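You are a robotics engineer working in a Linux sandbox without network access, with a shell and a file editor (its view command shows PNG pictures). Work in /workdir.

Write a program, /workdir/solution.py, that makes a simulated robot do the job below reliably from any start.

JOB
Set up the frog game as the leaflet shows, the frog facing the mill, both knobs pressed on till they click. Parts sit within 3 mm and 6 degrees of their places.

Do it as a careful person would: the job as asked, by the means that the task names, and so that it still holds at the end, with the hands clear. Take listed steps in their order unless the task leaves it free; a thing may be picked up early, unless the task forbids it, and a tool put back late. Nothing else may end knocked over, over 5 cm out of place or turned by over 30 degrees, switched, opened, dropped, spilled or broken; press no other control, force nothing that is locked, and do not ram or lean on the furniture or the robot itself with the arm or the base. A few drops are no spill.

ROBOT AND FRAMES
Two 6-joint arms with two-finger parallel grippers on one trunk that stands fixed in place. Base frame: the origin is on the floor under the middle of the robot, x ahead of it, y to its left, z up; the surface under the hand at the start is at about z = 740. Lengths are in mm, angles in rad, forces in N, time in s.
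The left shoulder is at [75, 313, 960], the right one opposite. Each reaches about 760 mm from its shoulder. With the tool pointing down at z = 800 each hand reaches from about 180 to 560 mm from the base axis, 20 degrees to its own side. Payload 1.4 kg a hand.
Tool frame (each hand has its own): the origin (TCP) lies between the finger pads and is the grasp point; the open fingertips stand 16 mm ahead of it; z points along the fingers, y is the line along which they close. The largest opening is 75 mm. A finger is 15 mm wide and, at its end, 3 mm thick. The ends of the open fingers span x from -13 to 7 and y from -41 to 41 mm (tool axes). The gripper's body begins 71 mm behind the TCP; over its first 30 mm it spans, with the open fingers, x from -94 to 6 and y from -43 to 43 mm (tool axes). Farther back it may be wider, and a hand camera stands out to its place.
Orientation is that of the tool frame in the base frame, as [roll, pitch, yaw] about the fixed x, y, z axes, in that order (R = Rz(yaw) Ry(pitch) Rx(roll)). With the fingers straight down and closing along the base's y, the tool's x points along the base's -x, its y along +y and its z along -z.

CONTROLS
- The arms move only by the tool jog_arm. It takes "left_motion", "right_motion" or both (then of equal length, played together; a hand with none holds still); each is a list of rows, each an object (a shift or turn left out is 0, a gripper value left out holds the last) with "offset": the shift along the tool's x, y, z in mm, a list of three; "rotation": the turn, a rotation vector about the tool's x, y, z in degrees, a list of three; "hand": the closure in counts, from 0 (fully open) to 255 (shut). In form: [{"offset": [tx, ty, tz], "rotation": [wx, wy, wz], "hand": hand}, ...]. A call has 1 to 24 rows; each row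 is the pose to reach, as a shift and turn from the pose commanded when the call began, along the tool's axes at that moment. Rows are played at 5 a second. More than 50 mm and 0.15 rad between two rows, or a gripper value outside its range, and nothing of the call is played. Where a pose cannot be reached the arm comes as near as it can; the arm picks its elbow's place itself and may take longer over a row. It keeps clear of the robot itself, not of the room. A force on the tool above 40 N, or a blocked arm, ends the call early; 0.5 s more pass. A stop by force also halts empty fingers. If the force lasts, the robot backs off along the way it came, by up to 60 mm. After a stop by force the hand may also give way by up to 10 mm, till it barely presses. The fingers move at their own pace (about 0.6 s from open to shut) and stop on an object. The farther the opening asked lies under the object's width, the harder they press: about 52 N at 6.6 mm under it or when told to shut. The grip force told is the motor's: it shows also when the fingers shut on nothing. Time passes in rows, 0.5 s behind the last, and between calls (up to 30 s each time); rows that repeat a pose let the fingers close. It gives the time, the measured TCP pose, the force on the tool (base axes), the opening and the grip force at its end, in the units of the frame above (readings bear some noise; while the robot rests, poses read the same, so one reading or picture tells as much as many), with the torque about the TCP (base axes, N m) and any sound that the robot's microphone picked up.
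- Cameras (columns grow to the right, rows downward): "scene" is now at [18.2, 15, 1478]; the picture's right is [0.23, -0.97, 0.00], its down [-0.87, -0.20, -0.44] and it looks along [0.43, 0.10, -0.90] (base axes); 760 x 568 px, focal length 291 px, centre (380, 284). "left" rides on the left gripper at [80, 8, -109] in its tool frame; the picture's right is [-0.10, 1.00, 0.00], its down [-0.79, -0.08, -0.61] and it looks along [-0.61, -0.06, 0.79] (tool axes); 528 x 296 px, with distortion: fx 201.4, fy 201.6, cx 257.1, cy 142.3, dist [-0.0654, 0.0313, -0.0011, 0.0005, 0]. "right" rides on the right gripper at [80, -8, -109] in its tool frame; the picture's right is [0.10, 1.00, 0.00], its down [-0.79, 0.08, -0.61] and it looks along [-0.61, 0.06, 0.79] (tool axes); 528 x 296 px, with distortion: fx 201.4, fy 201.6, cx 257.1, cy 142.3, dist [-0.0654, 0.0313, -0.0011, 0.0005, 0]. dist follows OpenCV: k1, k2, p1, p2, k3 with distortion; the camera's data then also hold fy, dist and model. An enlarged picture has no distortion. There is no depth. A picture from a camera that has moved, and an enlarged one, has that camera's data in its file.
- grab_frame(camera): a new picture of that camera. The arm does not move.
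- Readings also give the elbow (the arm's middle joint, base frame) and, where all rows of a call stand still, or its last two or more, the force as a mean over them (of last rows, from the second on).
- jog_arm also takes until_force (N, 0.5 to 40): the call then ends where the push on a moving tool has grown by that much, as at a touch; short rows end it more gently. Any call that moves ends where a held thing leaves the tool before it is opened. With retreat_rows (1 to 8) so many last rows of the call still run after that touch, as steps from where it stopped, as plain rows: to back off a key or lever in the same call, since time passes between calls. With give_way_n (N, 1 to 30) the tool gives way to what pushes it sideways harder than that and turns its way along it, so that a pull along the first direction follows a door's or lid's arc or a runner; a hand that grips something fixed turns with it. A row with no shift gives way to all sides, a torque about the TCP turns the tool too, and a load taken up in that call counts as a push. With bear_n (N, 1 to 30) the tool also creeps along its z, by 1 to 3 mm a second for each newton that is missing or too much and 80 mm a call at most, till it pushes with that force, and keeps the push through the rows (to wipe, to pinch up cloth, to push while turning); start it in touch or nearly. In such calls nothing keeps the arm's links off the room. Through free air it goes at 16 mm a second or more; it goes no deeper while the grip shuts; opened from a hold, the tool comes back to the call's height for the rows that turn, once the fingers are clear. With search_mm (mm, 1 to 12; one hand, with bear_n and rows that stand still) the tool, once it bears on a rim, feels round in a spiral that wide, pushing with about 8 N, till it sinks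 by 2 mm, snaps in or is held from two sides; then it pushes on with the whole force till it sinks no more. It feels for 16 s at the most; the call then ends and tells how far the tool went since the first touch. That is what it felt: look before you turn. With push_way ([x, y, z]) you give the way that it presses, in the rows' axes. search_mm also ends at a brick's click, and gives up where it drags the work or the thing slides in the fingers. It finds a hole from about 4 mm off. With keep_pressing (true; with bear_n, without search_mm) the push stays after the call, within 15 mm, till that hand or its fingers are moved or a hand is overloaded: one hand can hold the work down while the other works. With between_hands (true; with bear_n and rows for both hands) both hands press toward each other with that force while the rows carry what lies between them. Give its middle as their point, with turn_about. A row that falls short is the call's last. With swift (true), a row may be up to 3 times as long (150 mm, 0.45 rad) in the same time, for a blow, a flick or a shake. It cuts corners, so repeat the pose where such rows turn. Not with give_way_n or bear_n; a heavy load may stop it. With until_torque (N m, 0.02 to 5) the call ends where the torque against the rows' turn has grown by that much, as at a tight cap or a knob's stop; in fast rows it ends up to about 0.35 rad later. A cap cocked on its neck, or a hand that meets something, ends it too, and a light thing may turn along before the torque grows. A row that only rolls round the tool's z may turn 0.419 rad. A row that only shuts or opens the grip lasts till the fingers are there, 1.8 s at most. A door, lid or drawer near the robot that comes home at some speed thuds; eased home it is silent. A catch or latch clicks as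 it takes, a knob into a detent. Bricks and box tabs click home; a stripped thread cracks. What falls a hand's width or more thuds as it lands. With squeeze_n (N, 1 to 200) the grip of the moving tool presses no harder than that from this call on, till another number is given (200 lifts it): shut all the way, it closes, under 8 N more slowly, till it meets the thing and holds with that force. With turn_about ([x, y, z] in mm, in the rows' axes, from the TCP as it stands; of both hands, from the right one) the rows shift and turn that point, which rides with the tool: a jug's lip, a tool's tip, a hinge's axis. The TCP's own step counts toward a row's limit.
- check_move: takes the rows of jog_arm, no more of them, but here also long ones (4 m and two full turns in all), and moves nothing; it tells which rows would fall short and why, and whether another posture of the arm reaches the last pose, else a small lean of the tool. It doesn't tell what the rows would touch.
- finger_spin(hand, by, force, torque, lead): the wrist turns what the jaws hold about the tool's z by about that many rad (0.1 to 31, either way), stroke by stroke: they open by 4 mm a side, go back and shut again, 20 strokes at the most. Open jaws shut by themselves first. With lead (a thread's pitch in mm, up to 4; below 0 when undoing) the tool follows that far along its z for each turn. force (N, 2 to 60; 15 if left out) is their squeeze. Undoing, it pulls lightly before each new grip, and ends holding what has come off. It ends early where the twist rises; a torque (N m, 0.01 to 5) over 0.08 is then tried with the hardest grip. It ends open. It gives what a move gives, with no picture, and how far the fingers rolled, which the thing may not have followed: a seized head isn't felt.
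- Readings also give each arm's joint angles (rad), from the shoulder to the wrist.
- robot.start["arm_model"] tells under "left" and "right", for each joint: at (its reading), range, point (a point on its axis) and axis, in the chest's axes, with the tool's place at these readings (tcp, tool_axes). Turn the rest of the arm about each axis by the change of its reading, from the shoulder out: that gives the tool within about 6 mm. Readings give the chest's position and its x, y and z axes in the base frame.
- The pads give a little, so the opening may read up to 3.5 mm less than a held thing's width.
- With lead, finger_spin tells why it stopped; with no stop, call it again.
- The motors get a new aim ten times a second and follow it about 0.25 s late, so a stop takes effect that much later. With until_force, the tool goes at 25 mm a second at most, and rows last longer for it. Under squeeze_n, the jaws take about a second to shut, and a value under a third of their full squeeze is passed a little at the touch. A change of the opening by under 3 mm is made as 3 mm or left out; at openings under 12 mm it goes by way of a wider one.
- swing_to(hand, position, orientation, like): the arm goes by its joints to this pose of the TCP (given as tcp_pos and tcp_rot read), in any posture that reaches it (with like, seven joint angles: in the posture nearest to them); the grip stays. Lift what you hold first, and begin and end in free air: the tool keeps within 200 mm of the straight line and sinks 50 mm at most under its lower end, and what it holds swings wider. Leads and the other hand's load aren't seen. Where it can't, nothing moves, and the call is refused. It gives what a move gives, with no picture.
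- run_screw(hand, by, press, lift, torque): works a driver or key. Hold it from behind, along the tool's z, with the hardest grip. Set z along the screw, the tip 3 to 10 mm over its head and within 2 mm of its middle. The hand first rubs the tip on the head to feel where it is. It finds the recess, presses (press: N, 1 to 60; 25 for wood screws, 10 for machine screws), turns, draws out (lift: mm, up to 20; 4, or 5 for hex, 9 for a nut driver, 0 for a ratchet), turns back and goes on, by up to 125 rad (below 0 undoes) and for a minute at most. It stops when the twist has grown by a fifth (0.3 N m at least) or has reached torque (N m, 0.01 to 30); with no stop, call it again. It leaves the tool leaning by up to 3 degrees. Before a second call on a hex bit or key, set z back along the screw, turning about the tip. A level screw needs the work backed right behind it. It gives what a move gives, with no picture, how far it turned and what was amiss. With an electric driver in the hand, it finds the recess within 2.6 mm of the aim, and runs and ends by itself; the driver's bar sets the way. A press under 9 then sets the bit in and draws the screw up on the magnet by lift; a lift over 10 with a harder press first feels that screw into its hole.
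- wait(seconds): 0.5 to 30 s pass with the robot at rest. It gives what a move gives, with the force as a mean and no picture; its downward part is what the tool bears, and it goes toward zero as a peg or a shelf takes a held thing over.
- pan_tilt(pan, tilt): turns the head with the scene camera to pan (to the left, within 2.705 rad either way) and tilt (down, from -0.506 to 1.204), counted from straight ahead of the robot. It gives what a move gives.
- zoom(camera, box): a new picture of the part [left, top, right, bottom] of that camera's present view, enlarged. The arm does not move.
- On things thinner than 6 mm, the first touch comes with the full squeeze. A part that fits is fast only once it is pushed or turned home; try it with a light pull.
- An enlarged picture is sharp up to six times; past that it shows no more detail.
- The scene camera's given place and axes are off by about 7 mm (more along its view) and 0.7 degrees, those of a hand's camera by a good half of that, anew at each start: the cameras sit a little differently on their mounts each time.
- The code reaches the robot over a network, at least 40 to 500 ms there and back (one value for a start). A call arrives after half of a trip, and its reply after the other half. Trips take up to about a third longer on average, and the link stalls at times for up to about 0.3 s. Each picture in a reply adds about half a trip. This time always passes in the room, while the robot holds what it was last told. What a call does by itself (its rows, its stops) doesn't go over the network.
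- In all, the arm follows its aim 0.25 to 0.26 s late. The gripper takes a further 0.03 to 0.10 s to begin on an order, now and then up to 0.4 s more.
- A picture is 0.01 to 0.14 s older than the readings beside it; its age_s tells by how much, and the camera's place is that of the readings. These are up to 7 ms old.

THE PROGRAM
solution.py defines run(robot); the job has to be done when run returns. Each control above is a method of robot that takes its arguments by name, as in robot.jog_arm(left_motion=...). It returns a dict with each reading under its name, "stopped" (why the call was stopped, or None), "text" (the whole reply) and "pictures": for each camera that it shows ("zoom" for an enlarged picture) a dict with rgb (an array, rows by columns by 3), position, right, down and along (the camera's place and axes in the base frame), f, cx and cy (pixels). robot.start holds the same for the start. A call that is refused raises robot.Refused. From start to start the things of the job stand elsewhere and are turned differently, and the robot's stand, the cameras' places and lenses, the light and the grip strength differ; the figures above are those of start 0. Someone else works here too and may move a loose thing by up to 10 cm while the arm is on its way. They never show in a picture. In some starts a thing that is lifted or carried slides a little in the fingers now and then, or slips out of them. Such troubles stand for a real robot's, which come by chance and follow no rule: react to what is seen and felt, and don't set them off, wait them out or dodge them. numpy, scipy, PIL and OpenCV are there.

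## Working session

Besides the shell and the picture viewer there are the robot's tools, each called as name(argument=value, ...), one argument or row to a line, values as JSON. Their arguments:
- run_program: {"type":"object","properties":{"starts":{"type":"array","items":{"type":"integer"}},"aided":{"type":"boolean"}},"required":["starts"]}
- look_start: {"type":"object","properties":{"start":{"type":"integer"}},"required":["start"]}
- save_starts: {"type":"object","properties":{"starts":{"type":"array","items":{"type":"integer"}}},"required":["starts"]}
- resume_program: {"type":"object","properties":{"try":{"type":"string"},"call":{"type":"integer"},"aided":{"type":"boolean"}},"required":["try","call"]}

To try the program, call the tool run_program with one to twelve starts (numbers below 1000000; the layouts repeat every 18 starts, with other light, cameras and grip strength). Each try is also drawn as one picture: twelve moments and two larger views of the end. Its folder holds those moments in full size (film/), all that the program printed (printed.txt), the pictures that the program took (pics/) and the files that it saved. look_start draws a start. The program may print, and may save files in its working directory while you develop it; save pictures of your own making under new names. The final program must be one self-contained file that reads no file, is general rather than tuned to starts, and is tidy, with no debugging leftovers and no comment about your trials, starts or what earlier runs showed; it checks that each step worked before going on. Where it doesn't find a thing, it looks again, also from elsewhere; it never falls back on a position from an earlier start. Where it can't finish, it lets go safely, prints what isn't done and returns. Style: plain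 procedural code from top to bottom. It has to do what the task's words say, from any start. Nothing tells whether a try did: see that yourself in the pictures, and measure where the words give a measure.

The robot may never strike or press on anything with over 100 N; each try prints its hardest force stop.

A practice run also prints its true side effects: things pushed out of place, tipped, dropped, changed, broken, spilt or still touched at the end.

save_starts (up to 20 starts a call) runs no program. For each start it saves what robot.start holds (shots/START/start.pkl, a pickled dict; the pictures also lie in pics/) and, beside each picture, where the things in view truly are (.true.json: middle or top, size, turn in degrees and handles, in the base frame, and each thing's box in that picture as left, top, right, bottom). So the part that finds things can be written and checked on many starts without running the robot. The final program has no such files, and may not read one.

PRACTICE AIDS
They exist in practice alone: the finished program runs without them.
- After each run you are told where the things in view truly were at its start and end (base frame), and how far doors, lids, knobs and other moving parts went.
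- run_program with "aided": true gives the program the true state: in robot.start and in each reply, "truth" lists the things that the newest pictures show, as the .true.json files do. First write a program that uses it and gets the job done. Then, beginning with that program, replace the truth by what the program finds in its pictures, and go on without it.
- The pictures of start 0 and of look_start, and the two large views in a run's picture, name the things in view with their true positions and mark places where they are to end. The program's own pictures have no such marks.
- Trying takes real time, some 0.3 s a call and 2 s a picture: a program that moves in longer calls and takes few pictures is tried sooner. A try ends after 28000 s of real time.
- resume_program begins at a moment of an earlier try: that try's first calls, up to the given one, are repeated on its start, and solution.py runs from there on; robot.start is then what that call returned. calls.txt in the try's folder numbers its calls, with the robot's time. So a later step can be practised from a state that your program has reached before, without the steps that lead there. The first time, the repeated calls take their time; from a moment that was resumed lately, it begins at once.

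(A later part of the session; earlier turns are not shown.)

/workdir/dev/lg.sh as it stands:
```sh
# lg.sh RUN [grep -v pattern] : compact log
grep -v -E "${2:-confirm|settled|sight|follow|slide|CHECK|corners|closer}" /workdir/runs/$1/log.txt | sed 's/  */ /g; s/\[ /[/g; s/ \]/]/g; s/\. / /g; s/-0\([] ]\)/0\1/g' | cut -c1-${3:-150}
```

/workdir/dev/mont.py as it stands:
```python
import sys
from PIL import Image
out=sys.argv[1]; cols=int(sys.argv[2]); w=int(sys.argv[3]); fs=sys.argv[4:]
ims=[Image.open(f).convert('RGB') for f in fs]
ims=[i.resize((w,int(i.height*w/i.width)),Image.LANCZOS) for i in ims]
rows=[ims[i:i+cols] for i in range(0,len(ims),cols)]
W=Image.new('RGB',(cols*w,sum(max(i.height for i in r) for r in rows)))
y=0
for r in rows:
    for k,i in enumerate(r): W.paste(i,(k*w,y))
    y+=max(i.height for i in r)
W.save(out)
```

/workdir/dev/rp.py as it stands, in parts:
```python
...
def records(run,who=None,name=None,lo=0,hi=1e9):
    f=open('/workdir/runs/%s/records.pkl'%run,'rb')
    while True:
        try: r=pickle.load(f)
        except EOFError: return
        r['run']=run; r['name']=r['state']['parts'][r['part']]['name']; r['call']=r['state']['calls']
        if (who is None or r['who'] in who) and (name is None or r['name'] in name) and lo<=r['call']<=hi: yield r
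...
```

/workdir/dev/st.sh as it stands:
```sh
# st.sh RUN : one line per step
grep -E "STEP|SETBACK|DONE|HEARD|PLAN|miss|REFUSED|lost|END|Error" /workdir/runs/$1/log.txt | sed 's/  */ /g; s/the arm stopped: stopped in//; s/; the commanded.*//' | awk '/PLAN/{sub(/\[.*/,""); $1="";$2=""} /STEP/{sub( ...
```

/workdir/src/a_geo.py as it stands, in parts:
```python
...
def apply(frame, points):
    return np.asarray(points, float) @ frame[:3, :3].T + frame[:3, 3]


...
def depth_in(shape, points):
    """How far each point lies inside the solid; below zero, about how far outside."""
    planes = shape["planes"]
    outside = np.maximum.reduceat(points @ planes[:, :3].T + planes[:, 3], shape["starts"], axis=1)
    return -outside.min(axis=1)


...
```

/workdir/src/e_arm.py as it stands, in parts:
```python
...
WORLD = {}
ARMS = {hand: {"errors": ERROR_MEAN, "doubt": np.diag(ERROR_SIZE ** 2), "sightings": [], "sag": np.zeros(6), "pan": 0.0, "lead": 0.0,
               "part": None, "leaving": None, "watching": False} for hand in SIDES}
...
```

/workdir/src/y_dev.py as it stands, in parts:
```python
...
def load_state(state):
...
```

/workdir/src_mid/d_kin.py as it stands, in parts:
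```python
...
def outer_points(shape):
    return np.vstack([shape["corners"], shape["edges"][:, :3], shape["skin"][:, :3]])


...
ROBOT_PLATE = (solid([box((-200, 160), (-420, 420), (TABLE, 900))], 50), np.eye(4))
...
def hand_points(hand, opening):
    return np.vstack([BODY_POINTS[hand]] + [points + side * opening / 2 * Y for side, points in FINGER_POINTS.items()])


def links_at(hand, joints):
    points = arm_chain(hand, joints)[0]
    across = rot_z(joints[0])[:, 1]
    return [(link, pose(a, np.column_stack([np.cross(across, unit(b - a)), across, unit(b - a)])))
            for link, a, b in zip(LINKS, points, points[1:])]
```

run_program(
  starts=[0,1,2,4,6,7,8,9,10,11,13,14],
  aided=true,
)

```text
start 0: the program ran to its end; ended at 1009 s after 793 calls; force stops 0; side effects: none; picture: runs/018_start0/film.png
truly, at the start (base frame, mm): tall post middle [511.0, 350.0, 794.0], turned -93.0 degrees; short post middle [396.0, 269.0, 769.0], turned -63.0 degrees; tall post middle [574.0, 432.0, 794.0], turned -84.0 degrees; short post middle [378.0, 405.0, 769.0], turned -110.0 degrees; back panel middle [540.0, 310.0, 792.0], turned 0.0 degrees; side panel middle [540.0, 260.0, 784.0], turned 0.0 degrees; side panel middle [540.0, 210.0, 784.0], turned 0.0 degrees; cast frog middle [655.0, -268.0, 773.0], turned -99.0 degrees; mill frame middle [560.0, -236.0, 763.0], turned -128.0 degrees; paddle wheel middle [446.0, -243.0, 753.0], turned -56.0 degrees; bridge middle [603.0, -369.0, 767.0], turned -104.0 degrees; bridge middle [496.0, -341.0, 767.0], turned -119.0 degrees; post knob middle [375.0, -271.0, 754.0], turned -117.0 degrees; post knob middle [387.0, -341.0, 754.0], turned -69.0 degrees
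truly, at the end (base frame, mm): tall post middle [652.0, -158.0, 812.0], turned 180.0 degrees; short post middle [448.0, -158.0, 787.0], turned -180.0 degrees; tall post middle [652.0, 126.0, 812.0], turned -90.0 degrees; short post middle [447.0, 126.0, 787.0], turned -180.0 degrees; back panel middle [652.0, -17.0, 821.0], turned -90.0 degrees; side panel middle [551.0, 126.0, 813.0], turned 0.0 degrees; side panel middle [551.0, -157.0, 813.0], turned 0.0 degrees; cast frog middle [589.0, -16.0, 798.0], turned -90.0 degrees; mill frame middle [492.0, -16.0, 788.0], turned -90.0 degrees; paddle wheel middle [492.0, -14.0, 799.0], turned 90.0 degrees; bridge middle [510.0, -102.0, 792.0], turned -90.0 degrees; bridge middle [510.0, 70.0, 792.0], turned -90.0 degrees; post knob middle [652.0, 126.0, 871.0], turned -69.0 degrees; post knob middle [652.0, -158.0, 871.0], turned -70.0 degrees

start 1: the program ran to its end; ended at 1033 s after 855 calls; force stops 0; side effects: none; picture: runs/018_start1/film.png
truly, at the start (base frame, mm): tall post middle [740.0, 301.0, 794.0], turned -92.0 degrees; short post middle [493.0, 390.0, 769.0], turned -63.0 degrees; tall post middle [612.0, 429.0, 794.0], turned -84.0 degrees; short post middle [496.0, 443.0, 769.0], turned -58.0 degrees; back panel middle [540.0, 310.0, 792.0], turned 0.0 degrees; side panel middle [540.0, 260.0, 784.0], turned 0.0 degrees; side panel middle [540.0, 210.0, 784.0], turned 0.0 degrees; cast frog middle [649.0, -259.0, 773.0], turned -64.0 degrees; mill frame middle [512.0, -231.0, 763.0], turned -101.0 degrees; paddle wheel middle [401.0, -246.0, 753.0], turned -55.0 degrees; bridge middle [599.0, -355.0, 767.0], turned -110.0 degrees; bridge middle [506.0, -380.0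, 767.0], turned -76.0 degrees; post knob middle [409.0, -313.0, 754.0], turned -106.0 degrees; post knob middle [535.0, -460.0, 754.0], turned -73.0 degrees
truly, at the end (base frame, mm): tall post middle [656.0, -157.0, 812.0], turned -180.0 degrees; short post middle [452.0, -157.0, 787.0], turned -90.0 degrees; tall post middle [656.0, 127.0, 812.0], turned -90.0 degrees; short post middle [451.0, 126.0, 787.0], turned -180.0 degrees; back panel middle [655.0, -16.0, 821.0], turned -90.0 degrees; side panel middle [554.0, 127.0, 813.0], turned 0.0 degrees; side panel middle [554.0, -157.0, 813.0], turned 0.0 degrees; cast frog middle [593.0, -15.0, 798.0], turned -90.0 degrees; mill frame middle [496.0, -15.0, 788.0], turned -90.0 degrees; paddle wheel middle [496.0, -16.0, 799.0], turned 90.0 degrees; bridge middle [514.0, -101.0, 792.0], turned -90.0 degrees; bridge middle [514.0, 70.0, 792.0], turned 90.0 degrees; post knob middle [656.0, 127.0, 871.0], turned -55.0 degrees; post knob middle [656.0, -157.0, 871.0], turned -49.0 degrees

start 2: the program ran to its end; ended at 1001 s after 870 calls; force stops 0; side effects: none; picture: runs/018_start2/film.png
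truly, at the start (base frame, mm): short post middle [436.0, 345.0, 769.0], turned -125.0 degrees; tall post middle [625.0, 345.0, 794.0], turned -61.0 degrees; short post middle [350.0, 361.0, 769.0], turned -65.0 degrees; back panel middle [540.0, 310.0, 792.0], turned 0.0 degrees; side panel middle [540.0, 260.0, 784.0], turned 0.0 degrees; side panel middle [540.0, 210.0, 784.0], turned 0.0 degrees; cast frog middle [635.0, -230.0, 773.0], turned -109.0 degrees; mill frame middle [541.0, -276.0, 763.0], turned -83.0 degrees; paddle wheel middle [333.0, -255.0, 753.0], turned -66.0 degrees; bridge middle [620.0, -313.0, 767.0], turned -88.0 degrees; bridge middle [533.0, -422.0, 767.0], turned -120.0 degrees; post knob middle [459.0, -219.0, 754.0], turned -103.0 degrees; post knob middle [426.0, -451.0, 754.0], turned -72.0 degrees; game board middle [550.0, -15.0, 757.0], turned -90.0 degrees
truly, at the end (base frame, mm): tall post middle [650.0, 126.0, 812.0], turned -90.0 degrees; short post middle [445.0, 126.0, 787.0], turned -180.0 degrees; tall post middle [650.0, -158.0, 812.0], turned -90.0 degrees; short post middle [446.0, -157.0, 787.0], turned -180.0 degrees; back panel middle [649.0, -15.0, 821.0], turned -90.0 degrees; side panel middle [548.0, 127.0, 813.0], turned 0.0 degrees; side panel middle [548.0, -158.0, 813.0], turned 0.0 degrees; cast frog middle [587.0, -15.0, 798.0], turned -90.0 degrees; mill frame middle [490.0, -15.0, 788.0], turned -90.0 degrees; paddle wheel middle [489.0, -13.0, 799.0], turned 90.0 degrees; bridge middle [507.0, 70.0, 792.0], turned -90.0 degrees; bridge middle [508.0, -102.0, 792.0], turned -90.0 degrees; post knob middle [650.0, 126.0, 871.0], turned -48.0 degrees; post knob middle [650.0, -158.0, 871.0], turned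 -45.0 degrees
Setback: the back panel does not go all the way down

start 4: the program ran to its end; ended at 1082 s after 899 calls; force stops 0; side effects: none; picture: runs/018_start4/film.png
truly, at the start (base frame, mm): tall post middle [774.0, 344.0, 794.0], turned -83.0 degrees; short post middle [376.0, 341.0, 769.0], turned -102.0 degrees; tall post middle [566.0, 438.0, 794.0], turned -58.0 degrees; short post middle [516.0, 399.0, 769.0], turned -56.0 degrees; back panel middle [540.0, 310.0, 792.0], turned 0.0 degrees; side panel middle [540.0, 260.0, 784.0], turned 0.0 degrees; side panel middle [540.0, 210.0, 784.0], turned 0.0 degrees; cast frog middle [626.0, -287.0, 773.0], turned -48.0 degrees; mill frame middle [491.0, -252.0, 763.0], turned -70.0 degrees; paddle wheel middle [363.0, -272.0, 753.0], turned -94.0 degrees; bridge middle [702.0, -397.0, 767.0], turned -115.0 degrees; bridge middle [515.0, -339.0, 767.0], turned -61.0 degrees; post knob middle [522.0, -413.0, 754.0], turned -107.0 degrees; post knob middle [321.0, -390.0, 754.0], turned -63.0 degrees
truly, at the end (base frame, mm): tall post middle [650.0, -154.0, 812.0], turned -180.0 degrees; short post middle [445.0, -154.0, 787.0], turned 180.0 degrees; tall post middle [650.0, 129.0, 812.0], turned -90.0 degrees; short post middle [446.0, 129.0, 787.0], turned 180.0 degrees; back panel middle [649.0, -13.0, 821.0], turned -90.0 degrees; side panel middle [549.0, 129.0, 813.0], turned 0.0 degrees; side panel middle [548.0, -154.0, 813.0], turned 0.0 degrees; cast frog middle [587.0, -13.0, 798.0], turned -90.0 degrees; mill frame middle [490.0, -12.0, 788.0], turned -90.0 degrees; paddle wheel middle [489.0, -12.0, 799.0], turned -90.0 degrees; bridge middle [508.0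, -98.0, 792.0], turned -90.0 degrees; bridge middle [508.0, 73.0, 792.0], turned 90.0 degrees; post knob middle [650.0, -154.0, 871.0], turned -71.0 degrees; post knob middle [650.0, 129.0, 871.0], turned 19.0 degrees
Setback: the wheel does not go all the way down

start 6: the program ran to its end; ended at 1242 s after 1063 calls; force stops 0; side effects: none; picture: runs/018_start6/film.png
truly, at the start (base frame, mm): tall post middle [550.0, 440.0, 794.0], turned -119.0 degrees; short post middle [542.0, 391.0, 769.0], turned -110.0 degrees; tall post middle [483.0, 351.0, 794.0], turned -60.0 degrees; short post middle [482.0, 413.0, 769.0], turned -84.0 degrees; back panel middle [540.0, 310.0, 792.0], turned 0.0 degrees; side panel middle [540.0, 260.0, 784.0], turned 0.0 degrees; side panel middle [540.0, 210.0, 784.0], turned 0.0 degrees; cast frog middle [697.0, -275.0, 773.0], turned -82.0 degrees; mill frame middle [495.0, -282.0, 763.0], turned -118.0 degrees; paddle wheel middle [330.0, -224.0, 753.0], turned -105.0 degrees; bridge middle [689.0, -408.0, 767.0], turned -83.0 degrees; bridge middle [499.0, -398.0, 767.0], turned -79.0 degrees; post knob middle [573.0, -324.0, 754.0], turned -109.0 degrees; post knob middle [311.0, -369.0, 754.0], turned -50.0 degrees
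truly, at the end (base frame, mm): tall post middle [652.0, 129.0, 812.0], turned 180.0 degrees; short post middle [447.0, 130.0, 787.0], turned -180.0 degrees; tall post middle [652.0, -155.0, 812.0], turned -90.0 degrees; short post middle [448.0, -154.0, 787.0], turned -180.0 degrees; back panel middle [651.0, -13.0, 821.0], turned -90.0 degrees; side panel middle [550.0, 130.0, 813.0], turned 0.0 degrees; side panel middle [550.0, -155.0, 813.0], turned 0.0 degrees; cast frog middle [589.0, -12.0, 798.0], turned -90.0 degrees; mill frame middle [491.0, -13.0, 788.0], turned -90.0 degrees; paddle wheel middle [491.0, -12.0, 799.0], turned -90.0 degrees; bridge middle [510.0, -98.0, 792.0], turned -90.0 degrees; bridge middle [510.0, 73.0, 792.0], turned 90.0 degrees; post knob middle [652.0, 129.0, 871.0], turned -62.0 degrees; post knob middle [652.0, -155.0, 871.0], turned -22.0 degrees
Setback: the frog is no longer where it was seen
Setback: the wheel does not go in
While clearing the hands: the left arm has no free way

start 7: the program ran to its end; ended at 1003 s after 830 calls; force stops 0; side effects: none; picture: runs/018_start7/film.png
truly, at the start (base frame, mm): tall post middle [575.0, 448.0, 794.0], turned -112.0 degrees; short post middle [362.0, 332.0, 769.0], turned -85.0 degrees; tall post middle [542.0, 367.0, 794.0], turned -107.0 degrees; short post middle [418.0, 430.0, 769.0], turned -94.0 degrees; back panel middle [540.0, 310.0, 792.0], turned 0.0 degrees; side panel middle [540.0, 260.0, 784.0], turned 0.0 degrees; side panel middle [540.0, 210.0, 784.0], turned 0.0 degrees; cast frog middle [613.0, -287.0, 773.0], turned -73.0 degrees; mill frame middle [478.0, -280.0, 763.0], turned -95.0 degrees; paddle wheel middle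 [361.0, -227.0, 753.0], turned -69.0 degrees; bridge middle [736.0, -356.0, 767.0], turned -111.0 degrees; bridge middle [580.0, -399.0, 767.0], turned -98.0 degrees; post knob middle [411.0, -304.0, 754.0], turned -63.0 degrees; post knob middle [488.0, -353.0, 754.0], turned -81.0 degrees
truly, at the end (base frame, mm): tall post middle [649.0, 126.0, 812.0], turned -91.0 degrees; short post middle [444.0, -157.0, 787.0], turned 180.0 degrees; tall post middle [648.0, -158.0, 812.0], turned 180.0 degrees; short post middle [445.0, 127.0, 787.0], turned 180.0 degrees; back panel middle [648.0, -16.0, 821.0], turned -90.0 degrees; side panel middle [548.0, 127.0, 813.0], turned 0.0 degrees; side panel middle [547.0, -157.0, 813.0], turned 0.0 degrees; cast frog middle [586.0, -15.0, 798.0], turned -91.0 degrees; mill frame middle [488.0, -15.0, 788.0], turned -90.0 degrees; paddle wheel middle [488.0, -16.0, 799.0], turned 90.0 degrees; bridge middle [506.0, -101.0, 792.0], turned -90.0 degrees; bridge middle [507.0, 71.0, 792.0], turned -90.0 degrees; post knob middle [649.0, 126.0, 871.0], turned 8.0 degrees; post knob middle [648.0, -158.0, 871.0], turned -62.0 degrees

start 8: the program ran to its end; ended at 1431 s after 895 calls; force stops 0; side effects: none; picture: runs/018_start8/film.png
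truly, at the start (base frame, mm): tall post middle [727.0, 298.0, 794.0], turned -62.0 degrees; short post middle [451.0, 344.0, 769.0], turned -74.0 degrees; tall post middle [662.0, 369.0, 794.0], turned -57.0 degrees; short post middle [325.0, 377.0, 769.0], turned -53.0 degrees; back panel middle [540.0, 310.0, 792.0], turned 0.0 degrees; side panel middle [540.0, 260.0, 784.0], turned 0.0 degrees; side panel middle [540.0, 210.0, 784.0], turned 0.0 degrees; cast frog middle [670.0, -276.0, 773.0], turned -103.0 degrees; mill frame middle [580.0, -290.0, 763.0], turned -113.0 degrees; paddle wheel middle [412.0, -228.0, 753.0], turned -88.0 degrees; bridge middle [673.0, -400.0, 767.0], turned -90.0 degrees; bridge middle [587.0, -377.0, 767.0], turned -58.0 degrees; post knob middle [512.0, -301.0, 754.0], turned -99.0 degrees; post knob middle [440.0, -460.0, 754.0], turned -91.0 degrees
truly, at the end (base frame, mm): tall post middle [651.0, -155.0, 812.0], turned -180.0 degrees; short post middle [446.0, -155.0, 787.0], turned -90.0 degrees; tall post middle [651.0, 129.0, 812.0], turned -90.0 degrees; short post middle [446.0, 129.0, 787.0], turned 180.0 degrees; back panel middle [650.0, -14.0, 821.0], turned -90.0 degrees; side panel middle [549.0, 129.0, 813.0], turned 0.0 degrees; side panel middle [549.0, -155.0, 813.0], turned 0.0 degrees; cast frog middle [588.0, -13.0, 798.0], turned -90.0 degrees; mill frame middle [491.0, -13.0, 788.0], turned -90.0 degrees; paddle wheel middle [490.0, -12.0, 799.0], turned -91.0 degrees; bridge middle [508.0, -99.0, 792.0], turned -90.0 degrees; bridge middle [508.0, 73.0, 792.0], turned 90.0 degrees; post knob middle [651.0, 129.0, 871.0], turned -34.0 degrees; post knob middle [651.0, -155.0, 871.0], turned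 -29.0 degrees
Setback: the left arm has no free way
While clearing the hands: the left arm has no free way

start 9: the program ran to its end; ended at 1089 s after 899 calls; force stops 0; side effects: none; picture: runs/018_start9/film.png
truly, at the start (base frame, mm): tall post middle [608.0, 370.0, 794.0], turned -116.0 degrees; short post middle [461.0, 368.0, 769.0], turned -102.0 degrees; tall post middle [637.0, 435.0, 794.0], turned -95.0 degrees; short post middle [320.0, 318.0, 769.0], turned -101.0 degrees; back panel middle [540.0, 310.0, 792.0], turned 0.0 degrees; side panel middle [540.0, 260.0, 784.0], turned 0.0 degrees; side panel middle [540.0, 210.0, 784.0], turned 0.0 degrees; cast frog middle [660.0, -245.0, 773.0], turned -98.0 degrees; mill frame middle [550.0, -234.0, 763.0], turned -85.0 degrees; paddle wheel middle [346.0, -187.0, 753.0], turned -62.0 degrees; bridge middle [698.0, -344.0, 767.0], turned -134.0 degrees; bridge middle [543.0, -373.0, 767.0], turned -57.0 degrees; post knob middle [341.0, -335.0, 754.0], turned -100.0 degrees; post knob middle [468.0, -415.0, 754.0], turned -119.0 degrees
truly, at the end (base frame, mm): tall post middle [650.0, -158.0, 812.0], turned 180.0 degrees; short post middle [446.0, 128.0, 787.0], turned 90.0 degrees; tall post middle [651.0, 127.0, 812.0], turned -90.0 degrees; short post middle [445.0, -156.0, 787.0], turned 180.0 degrees; back panel middle [650.0, -16.0, 821.0], turned -90.0 degrees; side panel middle [549.0, 127.0, 813.0], turned 0.0 degrees; side panel middle [548.0, -157.0, 813.0], turned 0.0 degrees; cast frog middle [587.0, -16.0, 798.0], turned -90.0 degrees; mill frame middle [490.0, -15.0, 788.0], turned -90.0 degrees; paddle wheel middle [490.0, -15.0, 799.0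], turned 90.0 degrees; bridge middle [508.0, -101.0, 792.0], turned -90.0 degrees; bridge middle [508.0, 71.0, 792.0], turned 90.0 degrees; post knob middle [651.0, 127.0, 871.0], turned -39.0 degrees; post knob middle [650.0, -158.0, 871.0], turned -91.0 degrees
Setback: the side panel is not in the hand
Setback: the arm stopped: stopped in row 6 (left hand): the held thing left the tool; the commanded pose is now the measured one
Setback: the knob is no longer where it was seen

start 10: the program ran to its end; ended at 1615 s after 993 calls; force stops 0; side effects: none; picture: runs/018_start10/film.png
truly, at the start (base frame, mm): tall post middle [729.0, 373.0, 794.0], turned -58.0 degrees; short post middle [372.0, 348.0, 769.0], turned -120.0 degrees; tall post middle [629.0, 411.0, 794.0], turned -54.0 degrees; short post middle [473.0, 447.0, 769.0], turned -118.0 degrees; back panel middle [540.0, 310.0, 792.0], turned 0.0 degrees; side panel middle [540.0, 260.0, 784.0], turned 0.0 degrees; side panel middle [540.0, 210.0, 784.0], turned 0.0 degrees; cast frog middle [687.0, -242.0, 773.0], turned -82.0 degrees; mill frame middle [523.0, -235.0, 763.0], turned -118.0 degrees; paddle wheel middle [386.0, -239.0, 753.0], turned -97.0 degrees; bridge middle [620.0, -383.0, 767.0], turned -59.0 degrees; bridge middle [517.0, -360.0, 767.0], turned -117.0 degrees; post knob middle [425.0, -316.0, 754.0], turned -89.0 degrees; post knob middle [357.0, -408.0, 754.0], turned -123.0 degrees
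truly, at the end (base frame, mm): tall post middle [656.0, 128.0, 812.0], turned -90.0 degrees; short post middle [454.0, -157.0, 787.0], turned -180.0 degrees; tall post middle [658.0, -156.0, 812.0], turned -180.0 degrees; short post middle [452.0, 127.0, 787.0], turned -180.0 degrees; back panel middle [657.0, -14.0, 821.0], turned -90.0 degrees; side panel middle [555.0, 127.0, 813.0], turned 0.0 degrees; side panel middle [556.0, -156.0, 813.0], turned 0.0 degrees; cast frog middle [594.0, -14.0, 798.0], turned -90.0 degrees; mill frame middle [497.0, -15.0, 788.0], turned -90.0 degrees; paddle wheel middle [497.0, -16.0, 799.0], turned -89.0 degrees; bridge middle [516.0, -101.0, 792.0], turned 90.0 degrees; bridge middle [514.0, 71.0, 792.0], turned -90.0 degrees; post knob middle [656.0, 128.0, 871.0], turned -16.0 degrees; post knob middle [658.0, -156.0, 871.0], turned -96.0 degrees
Setback: the frog is no longer where it was seen
Setback: the arm stopped: stopped in row 5 (right hand): the arm was blocked; the commanded pose is now the measured one
Setback: the side panel does not go all the way down

start 11: the program ran to its end; ended at 594 s after 330 calls; force stops 0; side effects: frog bridge2 is still touched; picture: runs/018_start11/film.png
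truly, at the start (base frame, mm): tall post middle [700.0, 276.0, 794.0], turned -66.0 degrees; short post middle [432.0, 348.0, 769.0], turned -73.0 degrees; tall post middle [643.0, 344.0, 794.0], turned -89.0 degrees; short post middle [443.0, 452.0, 769.0], turned -107.0 degrees; back panel middle [540.0, 310.0, 792.0], turned 0.0 degrees; side panel middle [540.0, 260.0, 784.0], turned 0.0 degrees; side panel middle [540.0, 210.0, 784.0], turned 0.0 degrees; cast frog middle [633.0, -252.0, 773.0], turned -64.0 degrees; mill frame middle [509.0, -269.0, 763.0], turned -126.0 degrees; paddle wheel middle [390.0, -158.0, 753.0], turned -76.0 degrees; bridge middle [750.0, -291.0, 767.0], turned -128.0 degrees; bridge middle [575.0, -422.0, 767.0], turned -102.0 degrees; post knob middle [314.0, -262.0, 754.0], turned -96.0 degrees; post knob middle [516.0, -405.0, 754.0], turned -77.0 degrees; game board middle [550.0, -15.0, 757.0], turned -90.0 degrees
truly, at the end (base frame, mm): tall post middle [700.0, 276.0, 794.0], turned -66.0 degrees; short post middle [432.0, 348.0, 769.0], turned -73.0 degrees; tall post middle [643.0, 344.0, 794.0], turned -89.0 degrees; short post middle [443.0, 452.0, 769.0], turned -107.0 degrees; back panel middle [540.0, 310.0, 792.0], turned 0.0 degrees; side panel middle [540.0, 260.0, 784.0], turned 0.0 degrees; side panel middle [540.0, 210.0, 784.0], turned 0.0 degrees; cast frog middle [414.0, -16.0, 798.0], turned -90.0 degrees; mill frame middle [317.0, -17.0, 788.0], turned -90.0 degrees; paddle wheel middle [317.0, -18.0, 799.0], turned -90.0 degrees; bridge middle [750.0, -291.0, 767.0], turned -128.0 degrees; bridge middle [333.0, 62.0, 889.0], turned -90.0 degrees; post knob middle [516.0, -405.0, 754.0], turned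 -77.0 degrees; game board middle [375.0, -17.0, 757.0], turned -90.0 degrees
Setback: the left arm fell short
While clearing the hands: the arm fell short
While clearing the hands: the right arm fell short
While clearing the hands: the left arm fell short
While clearing the hands: the right arm fell short
While clearing the hands: the left arm fell short
While clearing the hands: the right arm fell short
Not done: a bridge is not in its place
Not done: a bridge is not in its place
Not done: a tall post is not in its place
Not done: a tall post is not in its place
Not done: a short post is not in its place
Not done: a short post is not in its place
Not done: a back panel is not in its place
Not done: a side panel is not in its place
Not done: a side panel is not in its place
Not done: a knob is not in its place
Not done: a knob is not in its place
Not done: the board is not back where it lay

start 13: the program ran to its end; ended at 995 s after 818 calls; force stops 0; side effects: none; picture: runs/018_start13/film.png
truly, at the start (base frame, mm): tall post middle [589.0, 450.0, 794.0], turned -92.0 degrees; short post middle [557.0, 374.0, 769.0], turned -61.0 degrees; tall post middle [632.0, 362.0, 794.0], turned -98.0 degrees; short post middle [398.0, 408.0, 769.0], turned -52.0 degrees; back panel middle [540.0, 310.0, 792.0], turned 0.0 degrees; side panel middle [540.0, 260.0, 784.0], turned 0.0 degrees; side panel middle [540.0, 210.0, 784.0], turned 0.0 degrees; cast frog middle [641.0, -268.0, 773.0], turned -58.0 degrees; mill frame middle [489.0, -271.0, 763.0], turned -87.0 degrees; paddle wheel middle [347.0, -155.0, 753.0], turned -69.0 degrees; bridge middle [748.0, -389.0, 767.0], turned -116.0 degrees; bridge middle [546.0, -249.0,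 767.0], turned -91.0 degrees; post knob middle [420.0, -256.0, 754.0], turned -76.0 degrees; post knob middle [302.0, -306.0, 754.0], turned -84.0 degrees; game board middle [550.0, -15.0, 757.0], turned -90.0 degrees
truly, at the end (base frame, mm): tall post middle [655.0, 128.0, 812.0], turned -90.0 degrees; short post middle [450.0, 127.0, 787.0], turned -180.0 degrees; tall post middle [656.0, -157.0, 812.0], turned -180.0 degrees; short post middle [451.0, -157.0, 787.0], turned -180.0 degrees; back panel middle [655.0, -15.0, 821.0], turned -90.0 degrees; side panel middle [553.0, 127.0, 813.0], turned 0.0 degrees; side panel middle [554.0, -156.0, 813.0], turned 0.0 degrees; cast frog middle [592.0, -14.0, 798.0], turned -90.0 degrees; mill frame middle [495.0, -15.0, 788.0], turned -90.0 degrees; paddle wheel middle [494.0, -15.0, 799.0], turned -90.0 degrees; bridge middle [513.0, -100.0, 792.0], turned -90.0 degrees; bridge middle [513.0, 71.0, 792.0], turned -90.0 degrees; post knob middle [655.0, 128.0, 871.0], turned -10.0 degrees; post knob middle [656.0, -157.0, 871.0], turned -104.0 degrees

start 14: the program ran to its end; ended at 1013 s after 857 calls; force stops 0; side effects: none; picture: runs/018_start14/film.png
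truly, at the start (base frame, mm): tall post middle [675.0, 417.0, 794.0], turned -80.0 degrees; short post middle [370.0, 346.0, 769.0], turned -104.0 degrees; tall post middle [610.0, 369.0, 794.0], turned -97.0 degrees; short post middle [548.0, 392.0, 769.0], turned -84.0 degrees; back panel middle [540.0, 310.0, 792.0], turned 0.0 degrees; side panel middle [540.0, 260.0, 784.0], turned 0.0 degrees; side panel middle [540.0, 210.0, 784.0], turned 0.0 degrees; cast frog middle [632.0, -288.0, 773.0], turned -53.0 degrees; mill frame middle [489.0, -239.0, 763.0], turned -69.0 degrees; paddle wheel middle [344.0, -182.0, 753.0], turned -79.0 degrees; bridge middle [655.0, -413.0, 767.0], turned -101.0 degrees; bridge middle [510.0, -411.0, 767.0], turned -82.0 degrees; post knob middle [380.0, -375.0, 754.0], turned -60.0 degrees; post knob middle [332.0, -407.0, 754.0], turned -90.0 degrees
truly, at the end (base frame, mm): tall post middle [652.0, 126.0, 812.0], turned -90.0 degrees; short post middle [448.0, -157.0, 787.0], turned 180.0 degrees; tall post middle [652.0, -158.0, 812.0], turned 180.0 degrees; short post middle [448.0, 127.0, 787.0], turned 180.0 degrees; back panel middle [652.0, -17.0, 821.0], turned -90.0 degrees; side panel middle [551.0, 127.0, 813.0], turned 0.0 degrees; side panel middle [551.0, -157.0, 813.0], turned 0.0 degrees; cast frog middle [589.0, -16.0, 798.0], turned -90.0 degrees; mill frame middle [492.0, -16.0, 788.0], turned -90.0 degrees; paddle wheel middle [492.0, -16.0, 799.0], turned -90.0 degrees; bridge middle [510.0, -101.0, 792.0], turned -90.0 degrees; bridge middle [510.0, 70.0, 792.0], turned 90.0 degrees; post knob middle [652.0, 126.0, 871.0], turned 12.0 degrees; post knob middle [652.0, -158.0, 871.0], turned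 -60.0 degrees
```

```bash
cd /workdir; cp -r src src_018; python dev/sum.py 018; sh dev/lg.sh 018_start11 "confirm|settled|follow|CHECK|corners| hold \[" 210 | awk '$1>=283' | head -30
```

```text
0: pu33 fr40 mi38 wh41 br38 br39 TP51 TP39 SP38 SP40 BP59 SP54 SP72 kn62 kn37 pu26 END () 1007.80
1: pu33 fr45 mi38 wh46 br65 br37 TP43 TP38 SP40 SP61 BP60 SP58 SP53 kn84 kn38 pu29 END () 1032.70
2: pu37 fr41 mi40 wh50 br37 br38 TP45 TP45 SP46 SP42 BP71[back panel does not go all way down@548] BP58 SP52 SP70 kn42 kn40 pu27 END () 1000.80
4: pu38 fr44 mi46 wh51[wheel does not go all way down@229] wh40 br43 br47 TP48 TP46 SP44 SP38 BP73 SP58 SP64 kn57 kn44 pu29 END () 1081.50
6: pu56 fr5[moved@117] fr60 mi39 wh137[wheel does not go in@352][in recovery left arm has no free way@352] wh50 br45 br45 TP40 TP70 SP51? [lost short@677] SP45 BP86 SP53 SP67 kn49 kn41 pu30 END () 1241.40
7: pu37 fr44 mi37 wh40 br42 br22~ br41 TP43 TP52 SP42 SP38 BP61 SP71 SP59 kn42 kn42 pu28 END () 1002.50
8: pu39 fr43 mi45 wh52 br46 br42 TP22[left arm has no free way@346][in recovery left arm has no free way@347] TP44 TP43 SP62 SP39 BP60 SP58 SP90 kn47 kn47 pu27 END () 1429.70
9: pu53 fr40 mi39 wh41 br46 br42 TP42 TP39 SP72 SP41 BP56 SP78 SP11[side panel is not in hand@676] SP14[DROP@693] SP67 kn10[moved@775] kn42 kn42 pu28 END () 1088.80
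10: pu33 fr5[moved@94] fr48 mi40 wh42 br27[arm stopped: stopped in row 5 (right hand): arm @250] br52 br40 TP40 TP62 SP40 SP59 BP81 SP88[side panel does not go all way down@711] SP59 SP70 kn45 kn39 pu29 END () 1613.30
11: se9 pu57 fr42 mi57 wh49 br40[left arm fell short@309][in recovery arm fell short@311][in recovery right arm fell short@316][in recovery left arm fell short@319][in recovery right arm fell short@323][in recovery left arm fell short@326][in recovery right arm fell short@330] END (bridge bridge tall post tall post short post short post back panel side panel side panel knob knob) 593.30
13: pu53 fr38 mi38 wh43 br39 br23~ br44 TP41 TP37 SP42 SP39 BP57 SP54 SP56 kn56 kn40 pu29 END () 994.90
14: se8 pu59 fr40 mi43 wh42 br51 br48 TP46 TP38 [lost short@452] SP44 SP45 BP58 SP61 SP61 kn44 kn41 pu34 END () 1012.60
285 sight right 0.90 [-0.7 0.1 -0.2 0 -0.1 -0.1] [0.5 0.5 0.5]
287 fit look_closer wheel 0.59 0 ((r 0.52 150) (s 0.66 150)) [-0.3 -1.4 0.5 1.3 -9.3 0.4] [-0.3 0 -0.]
287 DONE wheel True True
290 STEP bridge at [-40 86.] 1
291 fit look_closer bridge 0.79 0 ((s 0.79 150)) [0.1 -0.1 0 -0.1 -0.1 0.] [-2.8 -2.2 0.]
291 PLAN bridge right 3.28 True 18 [0 2.5 50.7] [0 -1.4 -9.9] (40 40)
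294 fit come_to bridge 0.94 0 ((r 0.94 97)) [3.5 -2.6 -0.2 0 0 0.3] [0.8 -4.8 -0.2]
297 fit come_to bridge 0.88 0 ((r 0.88 119)) [0.2 0.2 0.2 0.1 0 0.2] [0.9 -4.7 -0.]
299 grasp 17.30 18
302 fit measure_hold bridge 0.71 0 ((s 0.75 150) (r 0.66 92)) [-1.6 0.1 -4.8 0.3 -0.5 0.5] [4 -6.2 -3.9]
304 watch left 21 1.48 [-255.5 33.9 192.5] [4.6 -4.6 -7.6]
307 TEXT left hand out of reach, approached as far as the arm can: row 6 (row 6: the arm would meet the robot's body; short by 34.0 mm and 0.07 rad) | the right forearm leant on something, up to 5 N
308 travel miss left [3.4 -155.3 284.] [82.1 102 978.5]
309 SETBACK the left arm fell short
310 TEXT left hand out of reach, approached as far as the arm can: row 3 (row 3: the arm would meet the other arm; short by 36.0 mm and 0.07 rad)
311 SETBACK in recovery the arm fell short
312 TEXT right hand out of reach, approached as far as the arm can: row 3 (row 3: the arm would meet the other arm; short by 5.0 mm and 0.0 rad)
314 TEXT right hand out of reach, approached as far as the arm can: row 1 (row 1: the arm would meet the other arm; short by 25.0 mm and 0.0 rad)
315 travel miss right [-44.6 450.7 31.5] [377.2 -391.5 826.1]
316 SETBACK in recovery the right arm fell short
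317 TEXT left hand out of reach, approached as far as the arm can: row 1 (row 1: the arm would meet the other arm; short by 38.0 mm and 0.07 rad)
318 travel miss left [-84.5 -563.5 265.6] [250 520 985.]
319 SETBACK in recovery the left arm fell short
321 TEXT right hand out of reach, approached as far as the arm can: row 1 (row 1: the arm would meet the other arm; short by 27.0 mm and 0.0 rad)
322 travel miss right [-43.8 449 49.6] [377.2 -391.5 826.1]
323 SETBACK in recovery the right arm fell short
324 TEXT left hand out of reach, approached as far as the arm can: row 1 (row 1: the arm would meet the other arm; short by 37.0 mm and 0.07 rad)
325 travel miss left [-85.3 -569.8 270.5] [250 520 985.]
326 SETBACK in recovery the left arm fell short
328 TEXT right hand out of reach, approached as far as the arm can: row 1 (row 1: the arm would meet the other arm; short by 8.0 mm and 0.0 rad) | the right forearm leant on something, up to 4 N
```

```bash
cd /workdir; ls runs/018_start11/film; python dev/mont.py dev/m.png 2 640 runs/018_start11/film/11_*.png runs/018_start11/film/09_*.png; grep -h "TEXT" runs/018_start*/log.txt | cut -c1-200 | grep -v "left the tool" | head -30; grep -c "leant" runs/018_start*/log.txt | tr '\n' ' '
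```

```text
00_0s.png
01_20s.png
02_44s.png
03_84s.png
04_111s.png
05_141s.png
06_177s.png
07_222s.png
08_279s.png
09_389s.png
10_492s.png
11_594s.png
249 TEXT left hand out of reach, approached as far as the arm can: row 4 (row 4: the arm would meet the robot's body; short by 42.0 mm and 0.105 rad) | the left forearm leant on something, up to 27 N 
250 TEXT stops so far: 1
251 TEXT stops so far: 1
252 TEXT stops so far: 1
253 TEXT stops so far: 1
254 TEXT stops so far: 1
255 TEXT stops so far: 1
256 TEXT stops so far: 1
257 TEXT stops so far: 1
258 TEXT stops so far: 1
259 TEXT stops so far: 1
260 TEXT stops so far: 1
269 TEXT right hand out of reach, approached as far as the arm can: row 1 (row 1: the arm would meet the robot's body; short by 5.0 mm and 0.0 rad) | stops so far: 1
271 TEXT right hand out of reach, approached as far as the arm can: row 1 (row 1: the arm would meet the robot's body; short by 6.0 mm and 0.0 rad) | stops so far: 1
273 TEXT right hand out of reach, approached as far as the arm can: row 1 (row 1: the arm would meet the robot's body; short by 5.0 mm and 0.0 rad) | stops so far: 1
275 TEXT right hand out of reach, approached as far as the arm can: row 1 (row 1: the arm would meet the robot's body; short by 7.0 mm and 0.0 rad) | stops so far: 1
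277 TEXT right hand out of reach, approached as far as the arm can: row 1 (row 1: the arm would meet the robot's body; short by 5.0 mm and 0.0 rad) | stops so far: 1
280 TEXT right hand out of reach, approached as far as the arm can: row 1 (row 1: the arm would meet the robot's body; short by 7.0 mm and 0.0 rad) | stops so far: 1
307 TEXT left hand out of reach, approached as far as the arm can: row 6 (row 6: the arm would meet the robot's body; short by 34.0 mm and 0.07 rad) | the right forearm leant on something, up to 5 N
310 TEXT left hand out of reach, approached as far as the arm can: row 3 (row 3: the arm would meet the other arm; short by 36.0 mm and 0.07 rad)
312 TEXT right hand out of reach, approached as far as the arm can: row 3 (row 3: the arm would meet the other arm; short by 5.0 mm and 0.0 rad)
314 TEXT right hand out of reach, approached as far as the arm can: row 1 (row 1: the arm would meet the other arm; short by 25.0 mm and 0.0 rad)
317 TEXT left hand out of reach, approached as far as the arm can: row 1 (row 1: the arm would meet the other arm; short by 38.0 mm and 0.07 rad)
321 TEXT right hand out of reach, approached as far as the arm can: row 1 (row 1: the arm would meet the other arm; short by 27.0 mm and 0.0 rad)
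324 TEXT left hand out of reach, approached as far as the arm can: row 1 (row 1: the arm would meet the other arm; short by 37.0 mm and 0.07 rad)
328 TEXT right hand out of reach, approached as far as the arm can: row 1 (row 1: the arm would meet the other arm; short by 8.0 mm and 0.0 rad) | the right forearm leant on something, up to 4 N
344 TEXT right hand out of reach, approached as far as the arm can: row 6 (row 6: the arm would meet the robot's body; short by 3.0 mm and 0.017 rad)
346 TEXT right hand out of reach, approached as far as the arm can: row 2 (row 2: the arm would meet the robot's body; short by 5.0 mm and 0.017 rad)
348 TEXT right hand out of reach, approached as far as the arm can: row 2 (row 2: the arm would meet the robot's body; short by 5.0 mm and 0.017 rad)
363 TEXT right hand out of reach, approached as far as the arm can: row 1 (row 1: the arm would meet the robot's body; short by 4.0 mm and 0.017 rad)
runs/018_start0/log.txt:0 runs/018_start1/log.txt:0 runs/018_start10/log.txt:1 runs/018_start11/log.txt:2 runs/018_start13/log.txt:0 runs/018_start14/log.txt:0 runs/018_start2/log.txt:0 runs/018_start4/log.txt:0 runs/018_start6/log.txt:0 runs/018_start7/log.txt:0 runs/018_start8/log.txt:0 runs/018_start9/log.txt:0 
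```

View /workdir/dev/m.png

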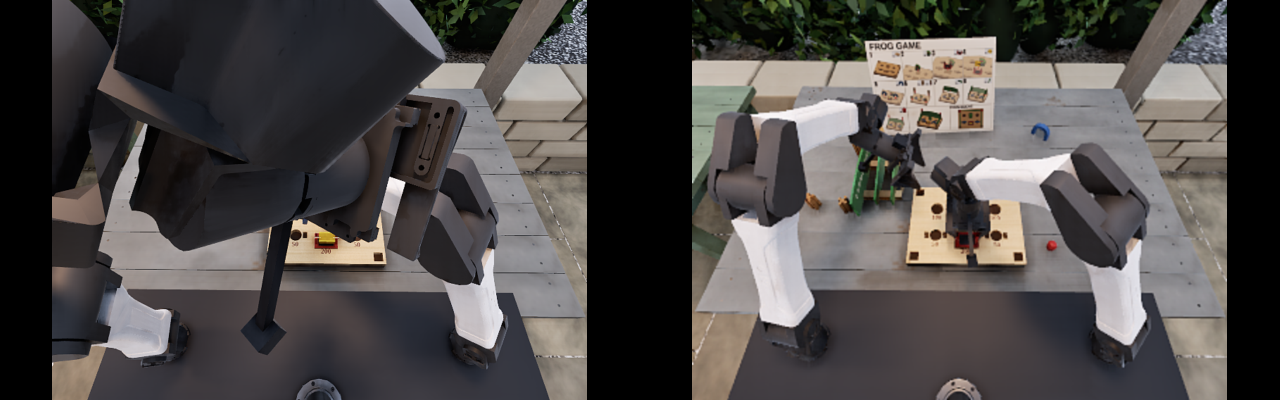

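```bash
cd /workdir; cat > dev/r4.py <<'EOF'
exec(open('/workdir/dev/rp.py').read())
def room(hand):
    arm=ARMS[hand]; tool=arm['read']
    P=apply(tool,hand_points(hand,arm['opening']))
    d=-depth_in(ROBOT_PLATE[0],P); k=d.argmin()
    L=[-depth_in(ROBOT_PLATE[0],apply(f,outer_points(s))).max() for s,f in links_at(hand,arm['joints'])[1:]]
    return d.min().round(1),P[k].round(0),hand_points(hand,arm['opening'])[k].round(0),np.round(L)
for run,lo,hi in (('018_start10',266,284),('018_start6',340,366)):
    for r in records(run,lo=lo,hi=hi):
        WORLD.clear(); load_state(r['state']); print(run,r['call'],r['who'],r['name'],*room('right'))
import os
low=[]
for d in sorted(glob.glob('/workdir/runs/018_*')):
    for r in records(os.path.basename(d),who=['measure_hold','come_to']):
        WORLD.clear(); load_state(r['state'])
        for h in ARMS:
            x=room(h)
            if x[0]<32: low.append((x[0],d[-7:],r['call'],h,*x[1:]))
for x in sorted(low,key=lambda x:x[0])[:40:2]: print(*x)
EOF
python dev/r4.py | sed 's/  */ /g'; grep -n "TEXT" runs/018_start10/log.txt | head -1; grep -h watch runs/018_start*/log.txt | awk '{print $5}' | sort -n | awk '{a[NR]=$1} END{print a[1],a[int(NR/2)],a[int(NR*.9)],a[NR]}'; sh dev/lg.sh 018_start10 "confirm|settled|follow|CHECK|corners| hold \[|stops so" 330 | awk '$1>=243 && $1<=252'
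```

```text
018_start10 266 come_to bridge 0.8 [ 161. -420. 895.] [ 105. -21. -123.] [108. 67.]
018_start10 268 come_to bridge -0.6 [ 159. -418. 860.] [ 105. -18. -123.] [77. 54.]
018_start10 283 measure_hold bridge -0.5 [ 159. -418. 856.] [ 105. -18. -123.] [73. 54.]
018_start6 343 measure_hold wheel 109.5 [269. 3. 918.] [ 8. 45. -94.] [115. 110.]
018_start6 347 measure_hold wheel 109.5 [269. 3. 918.] [ 8. 45. -94.] [115. 110.]
018_start6 352 measure_hold wheel 109.5 [270. 3. 918.] [ 8. 45. -94.] [115. 110.]
018_start6 364 look_closer wheel 96.1 [ 256. -514. 994.] [ 7. 32. -10.] [261. 222.]
018_start6 366 come_to wheel 76.9 [ 229. -496. 977.] [ 97. 5. -114.] [141. 148.]
-0.6 start10 268 right [ 159. -418. 860.] [ 105. -18. -123.] [77. 54.]
0.8 start10 266 right [ 161. -420. 895.] [ 105. -21. -123.] [108. 67.]
5.7 _start4 367 right [ 166. -118. 794.] [ 105. -21. -123.] [40. 30.]
8.0 _start4 767 right [ 168. -267. 865.] [ 105. -21. -123.] [91. 67.]
9.9 start14 334 right [ 170. -126. 892.] [ 105. -21. -123.] [99. 89.]
11.9 _start8 323 right [172. -99. 816.] [ 105. 5. -123.] [52. 51.]
14.5 _start6 498 right [ 174. -107. 812.] [ 105. -21. -123.] [51. 49.]
17.9 _start9 418 left [178. 337. 915.] [ 105. -5. -123.] [112. 105.]
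18.1 start13 750 right [ 178. -366. 897.] [ 105. 5. -123.] [102. 100.]
18.6 _start6 994 right [ 179. -347. 897.] [ 105. -21. -123.] [100. 106.]
19.6 _start6 489 right [ 180. -115. 848.] [ 105. -21. -123.] [73. 68.]
20.8 _start6 482 right [ 181. -115. 859.] [ 105. -21. -123.] [82. 76.]
21.8 _start6 1000 right [ 182. -347. 908.] [ 105. -21. -123.] [108. 111.]
23.0 _start0 160 right [183. -17. 888.] [ 105. 5. -123.] [105. 109.]
23.1 start11 228 right [183. -24. 911.] [ 105. -21. -123.] [115. 118.]
23.4 _start9 424 left [183. 337. 922.] [ 105. -5. -123.] [119. 112.]
23.6 start14 736 right [ 184. -355. 868.] [ 105. -21. -123.] [92. 78.]
24.3 _start9 775 right [ 184. -396. 824.] [ 105. 5. -123.] [56. 59.]
25.2 _start9 786 left [ 185. -117. 875.] [ 105. -5. -123.] [98. 59.]
25.8 start11 213 right [186. -25. 924.] [ 103. -21. -121.] [120. 121.]
186:249 TEXT left hand out of reach, approached as far as the arm can: row 4 (row 4: the arm would meet the robot's body; short by 42.0 mm and 0.105 rad) | the left forearm leant on something, up to 27 N | stops so far: 1 | stopped in row 5 (right hand): the arm was blocked; the commanded pose is now the measure
0.56 1.24 2.31 2.67
243 grasp 17.40 18
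246 fit measure_hold bridge 0.85 0 ((r 0.87 86) (s 0.85 148)) [0.3 -0.3 1.9 -0.7 -1.2 0.1] [-0.9 -0.7 0.2]
247 watch left 17 1.60 [-255.5 33.9 192.5] [4.6 -4.6 -7.6]
250 SETBACK the arm stopped: stopped in row 5 (right hand): the arm was blocked; the commanded pose is now the measured one
```

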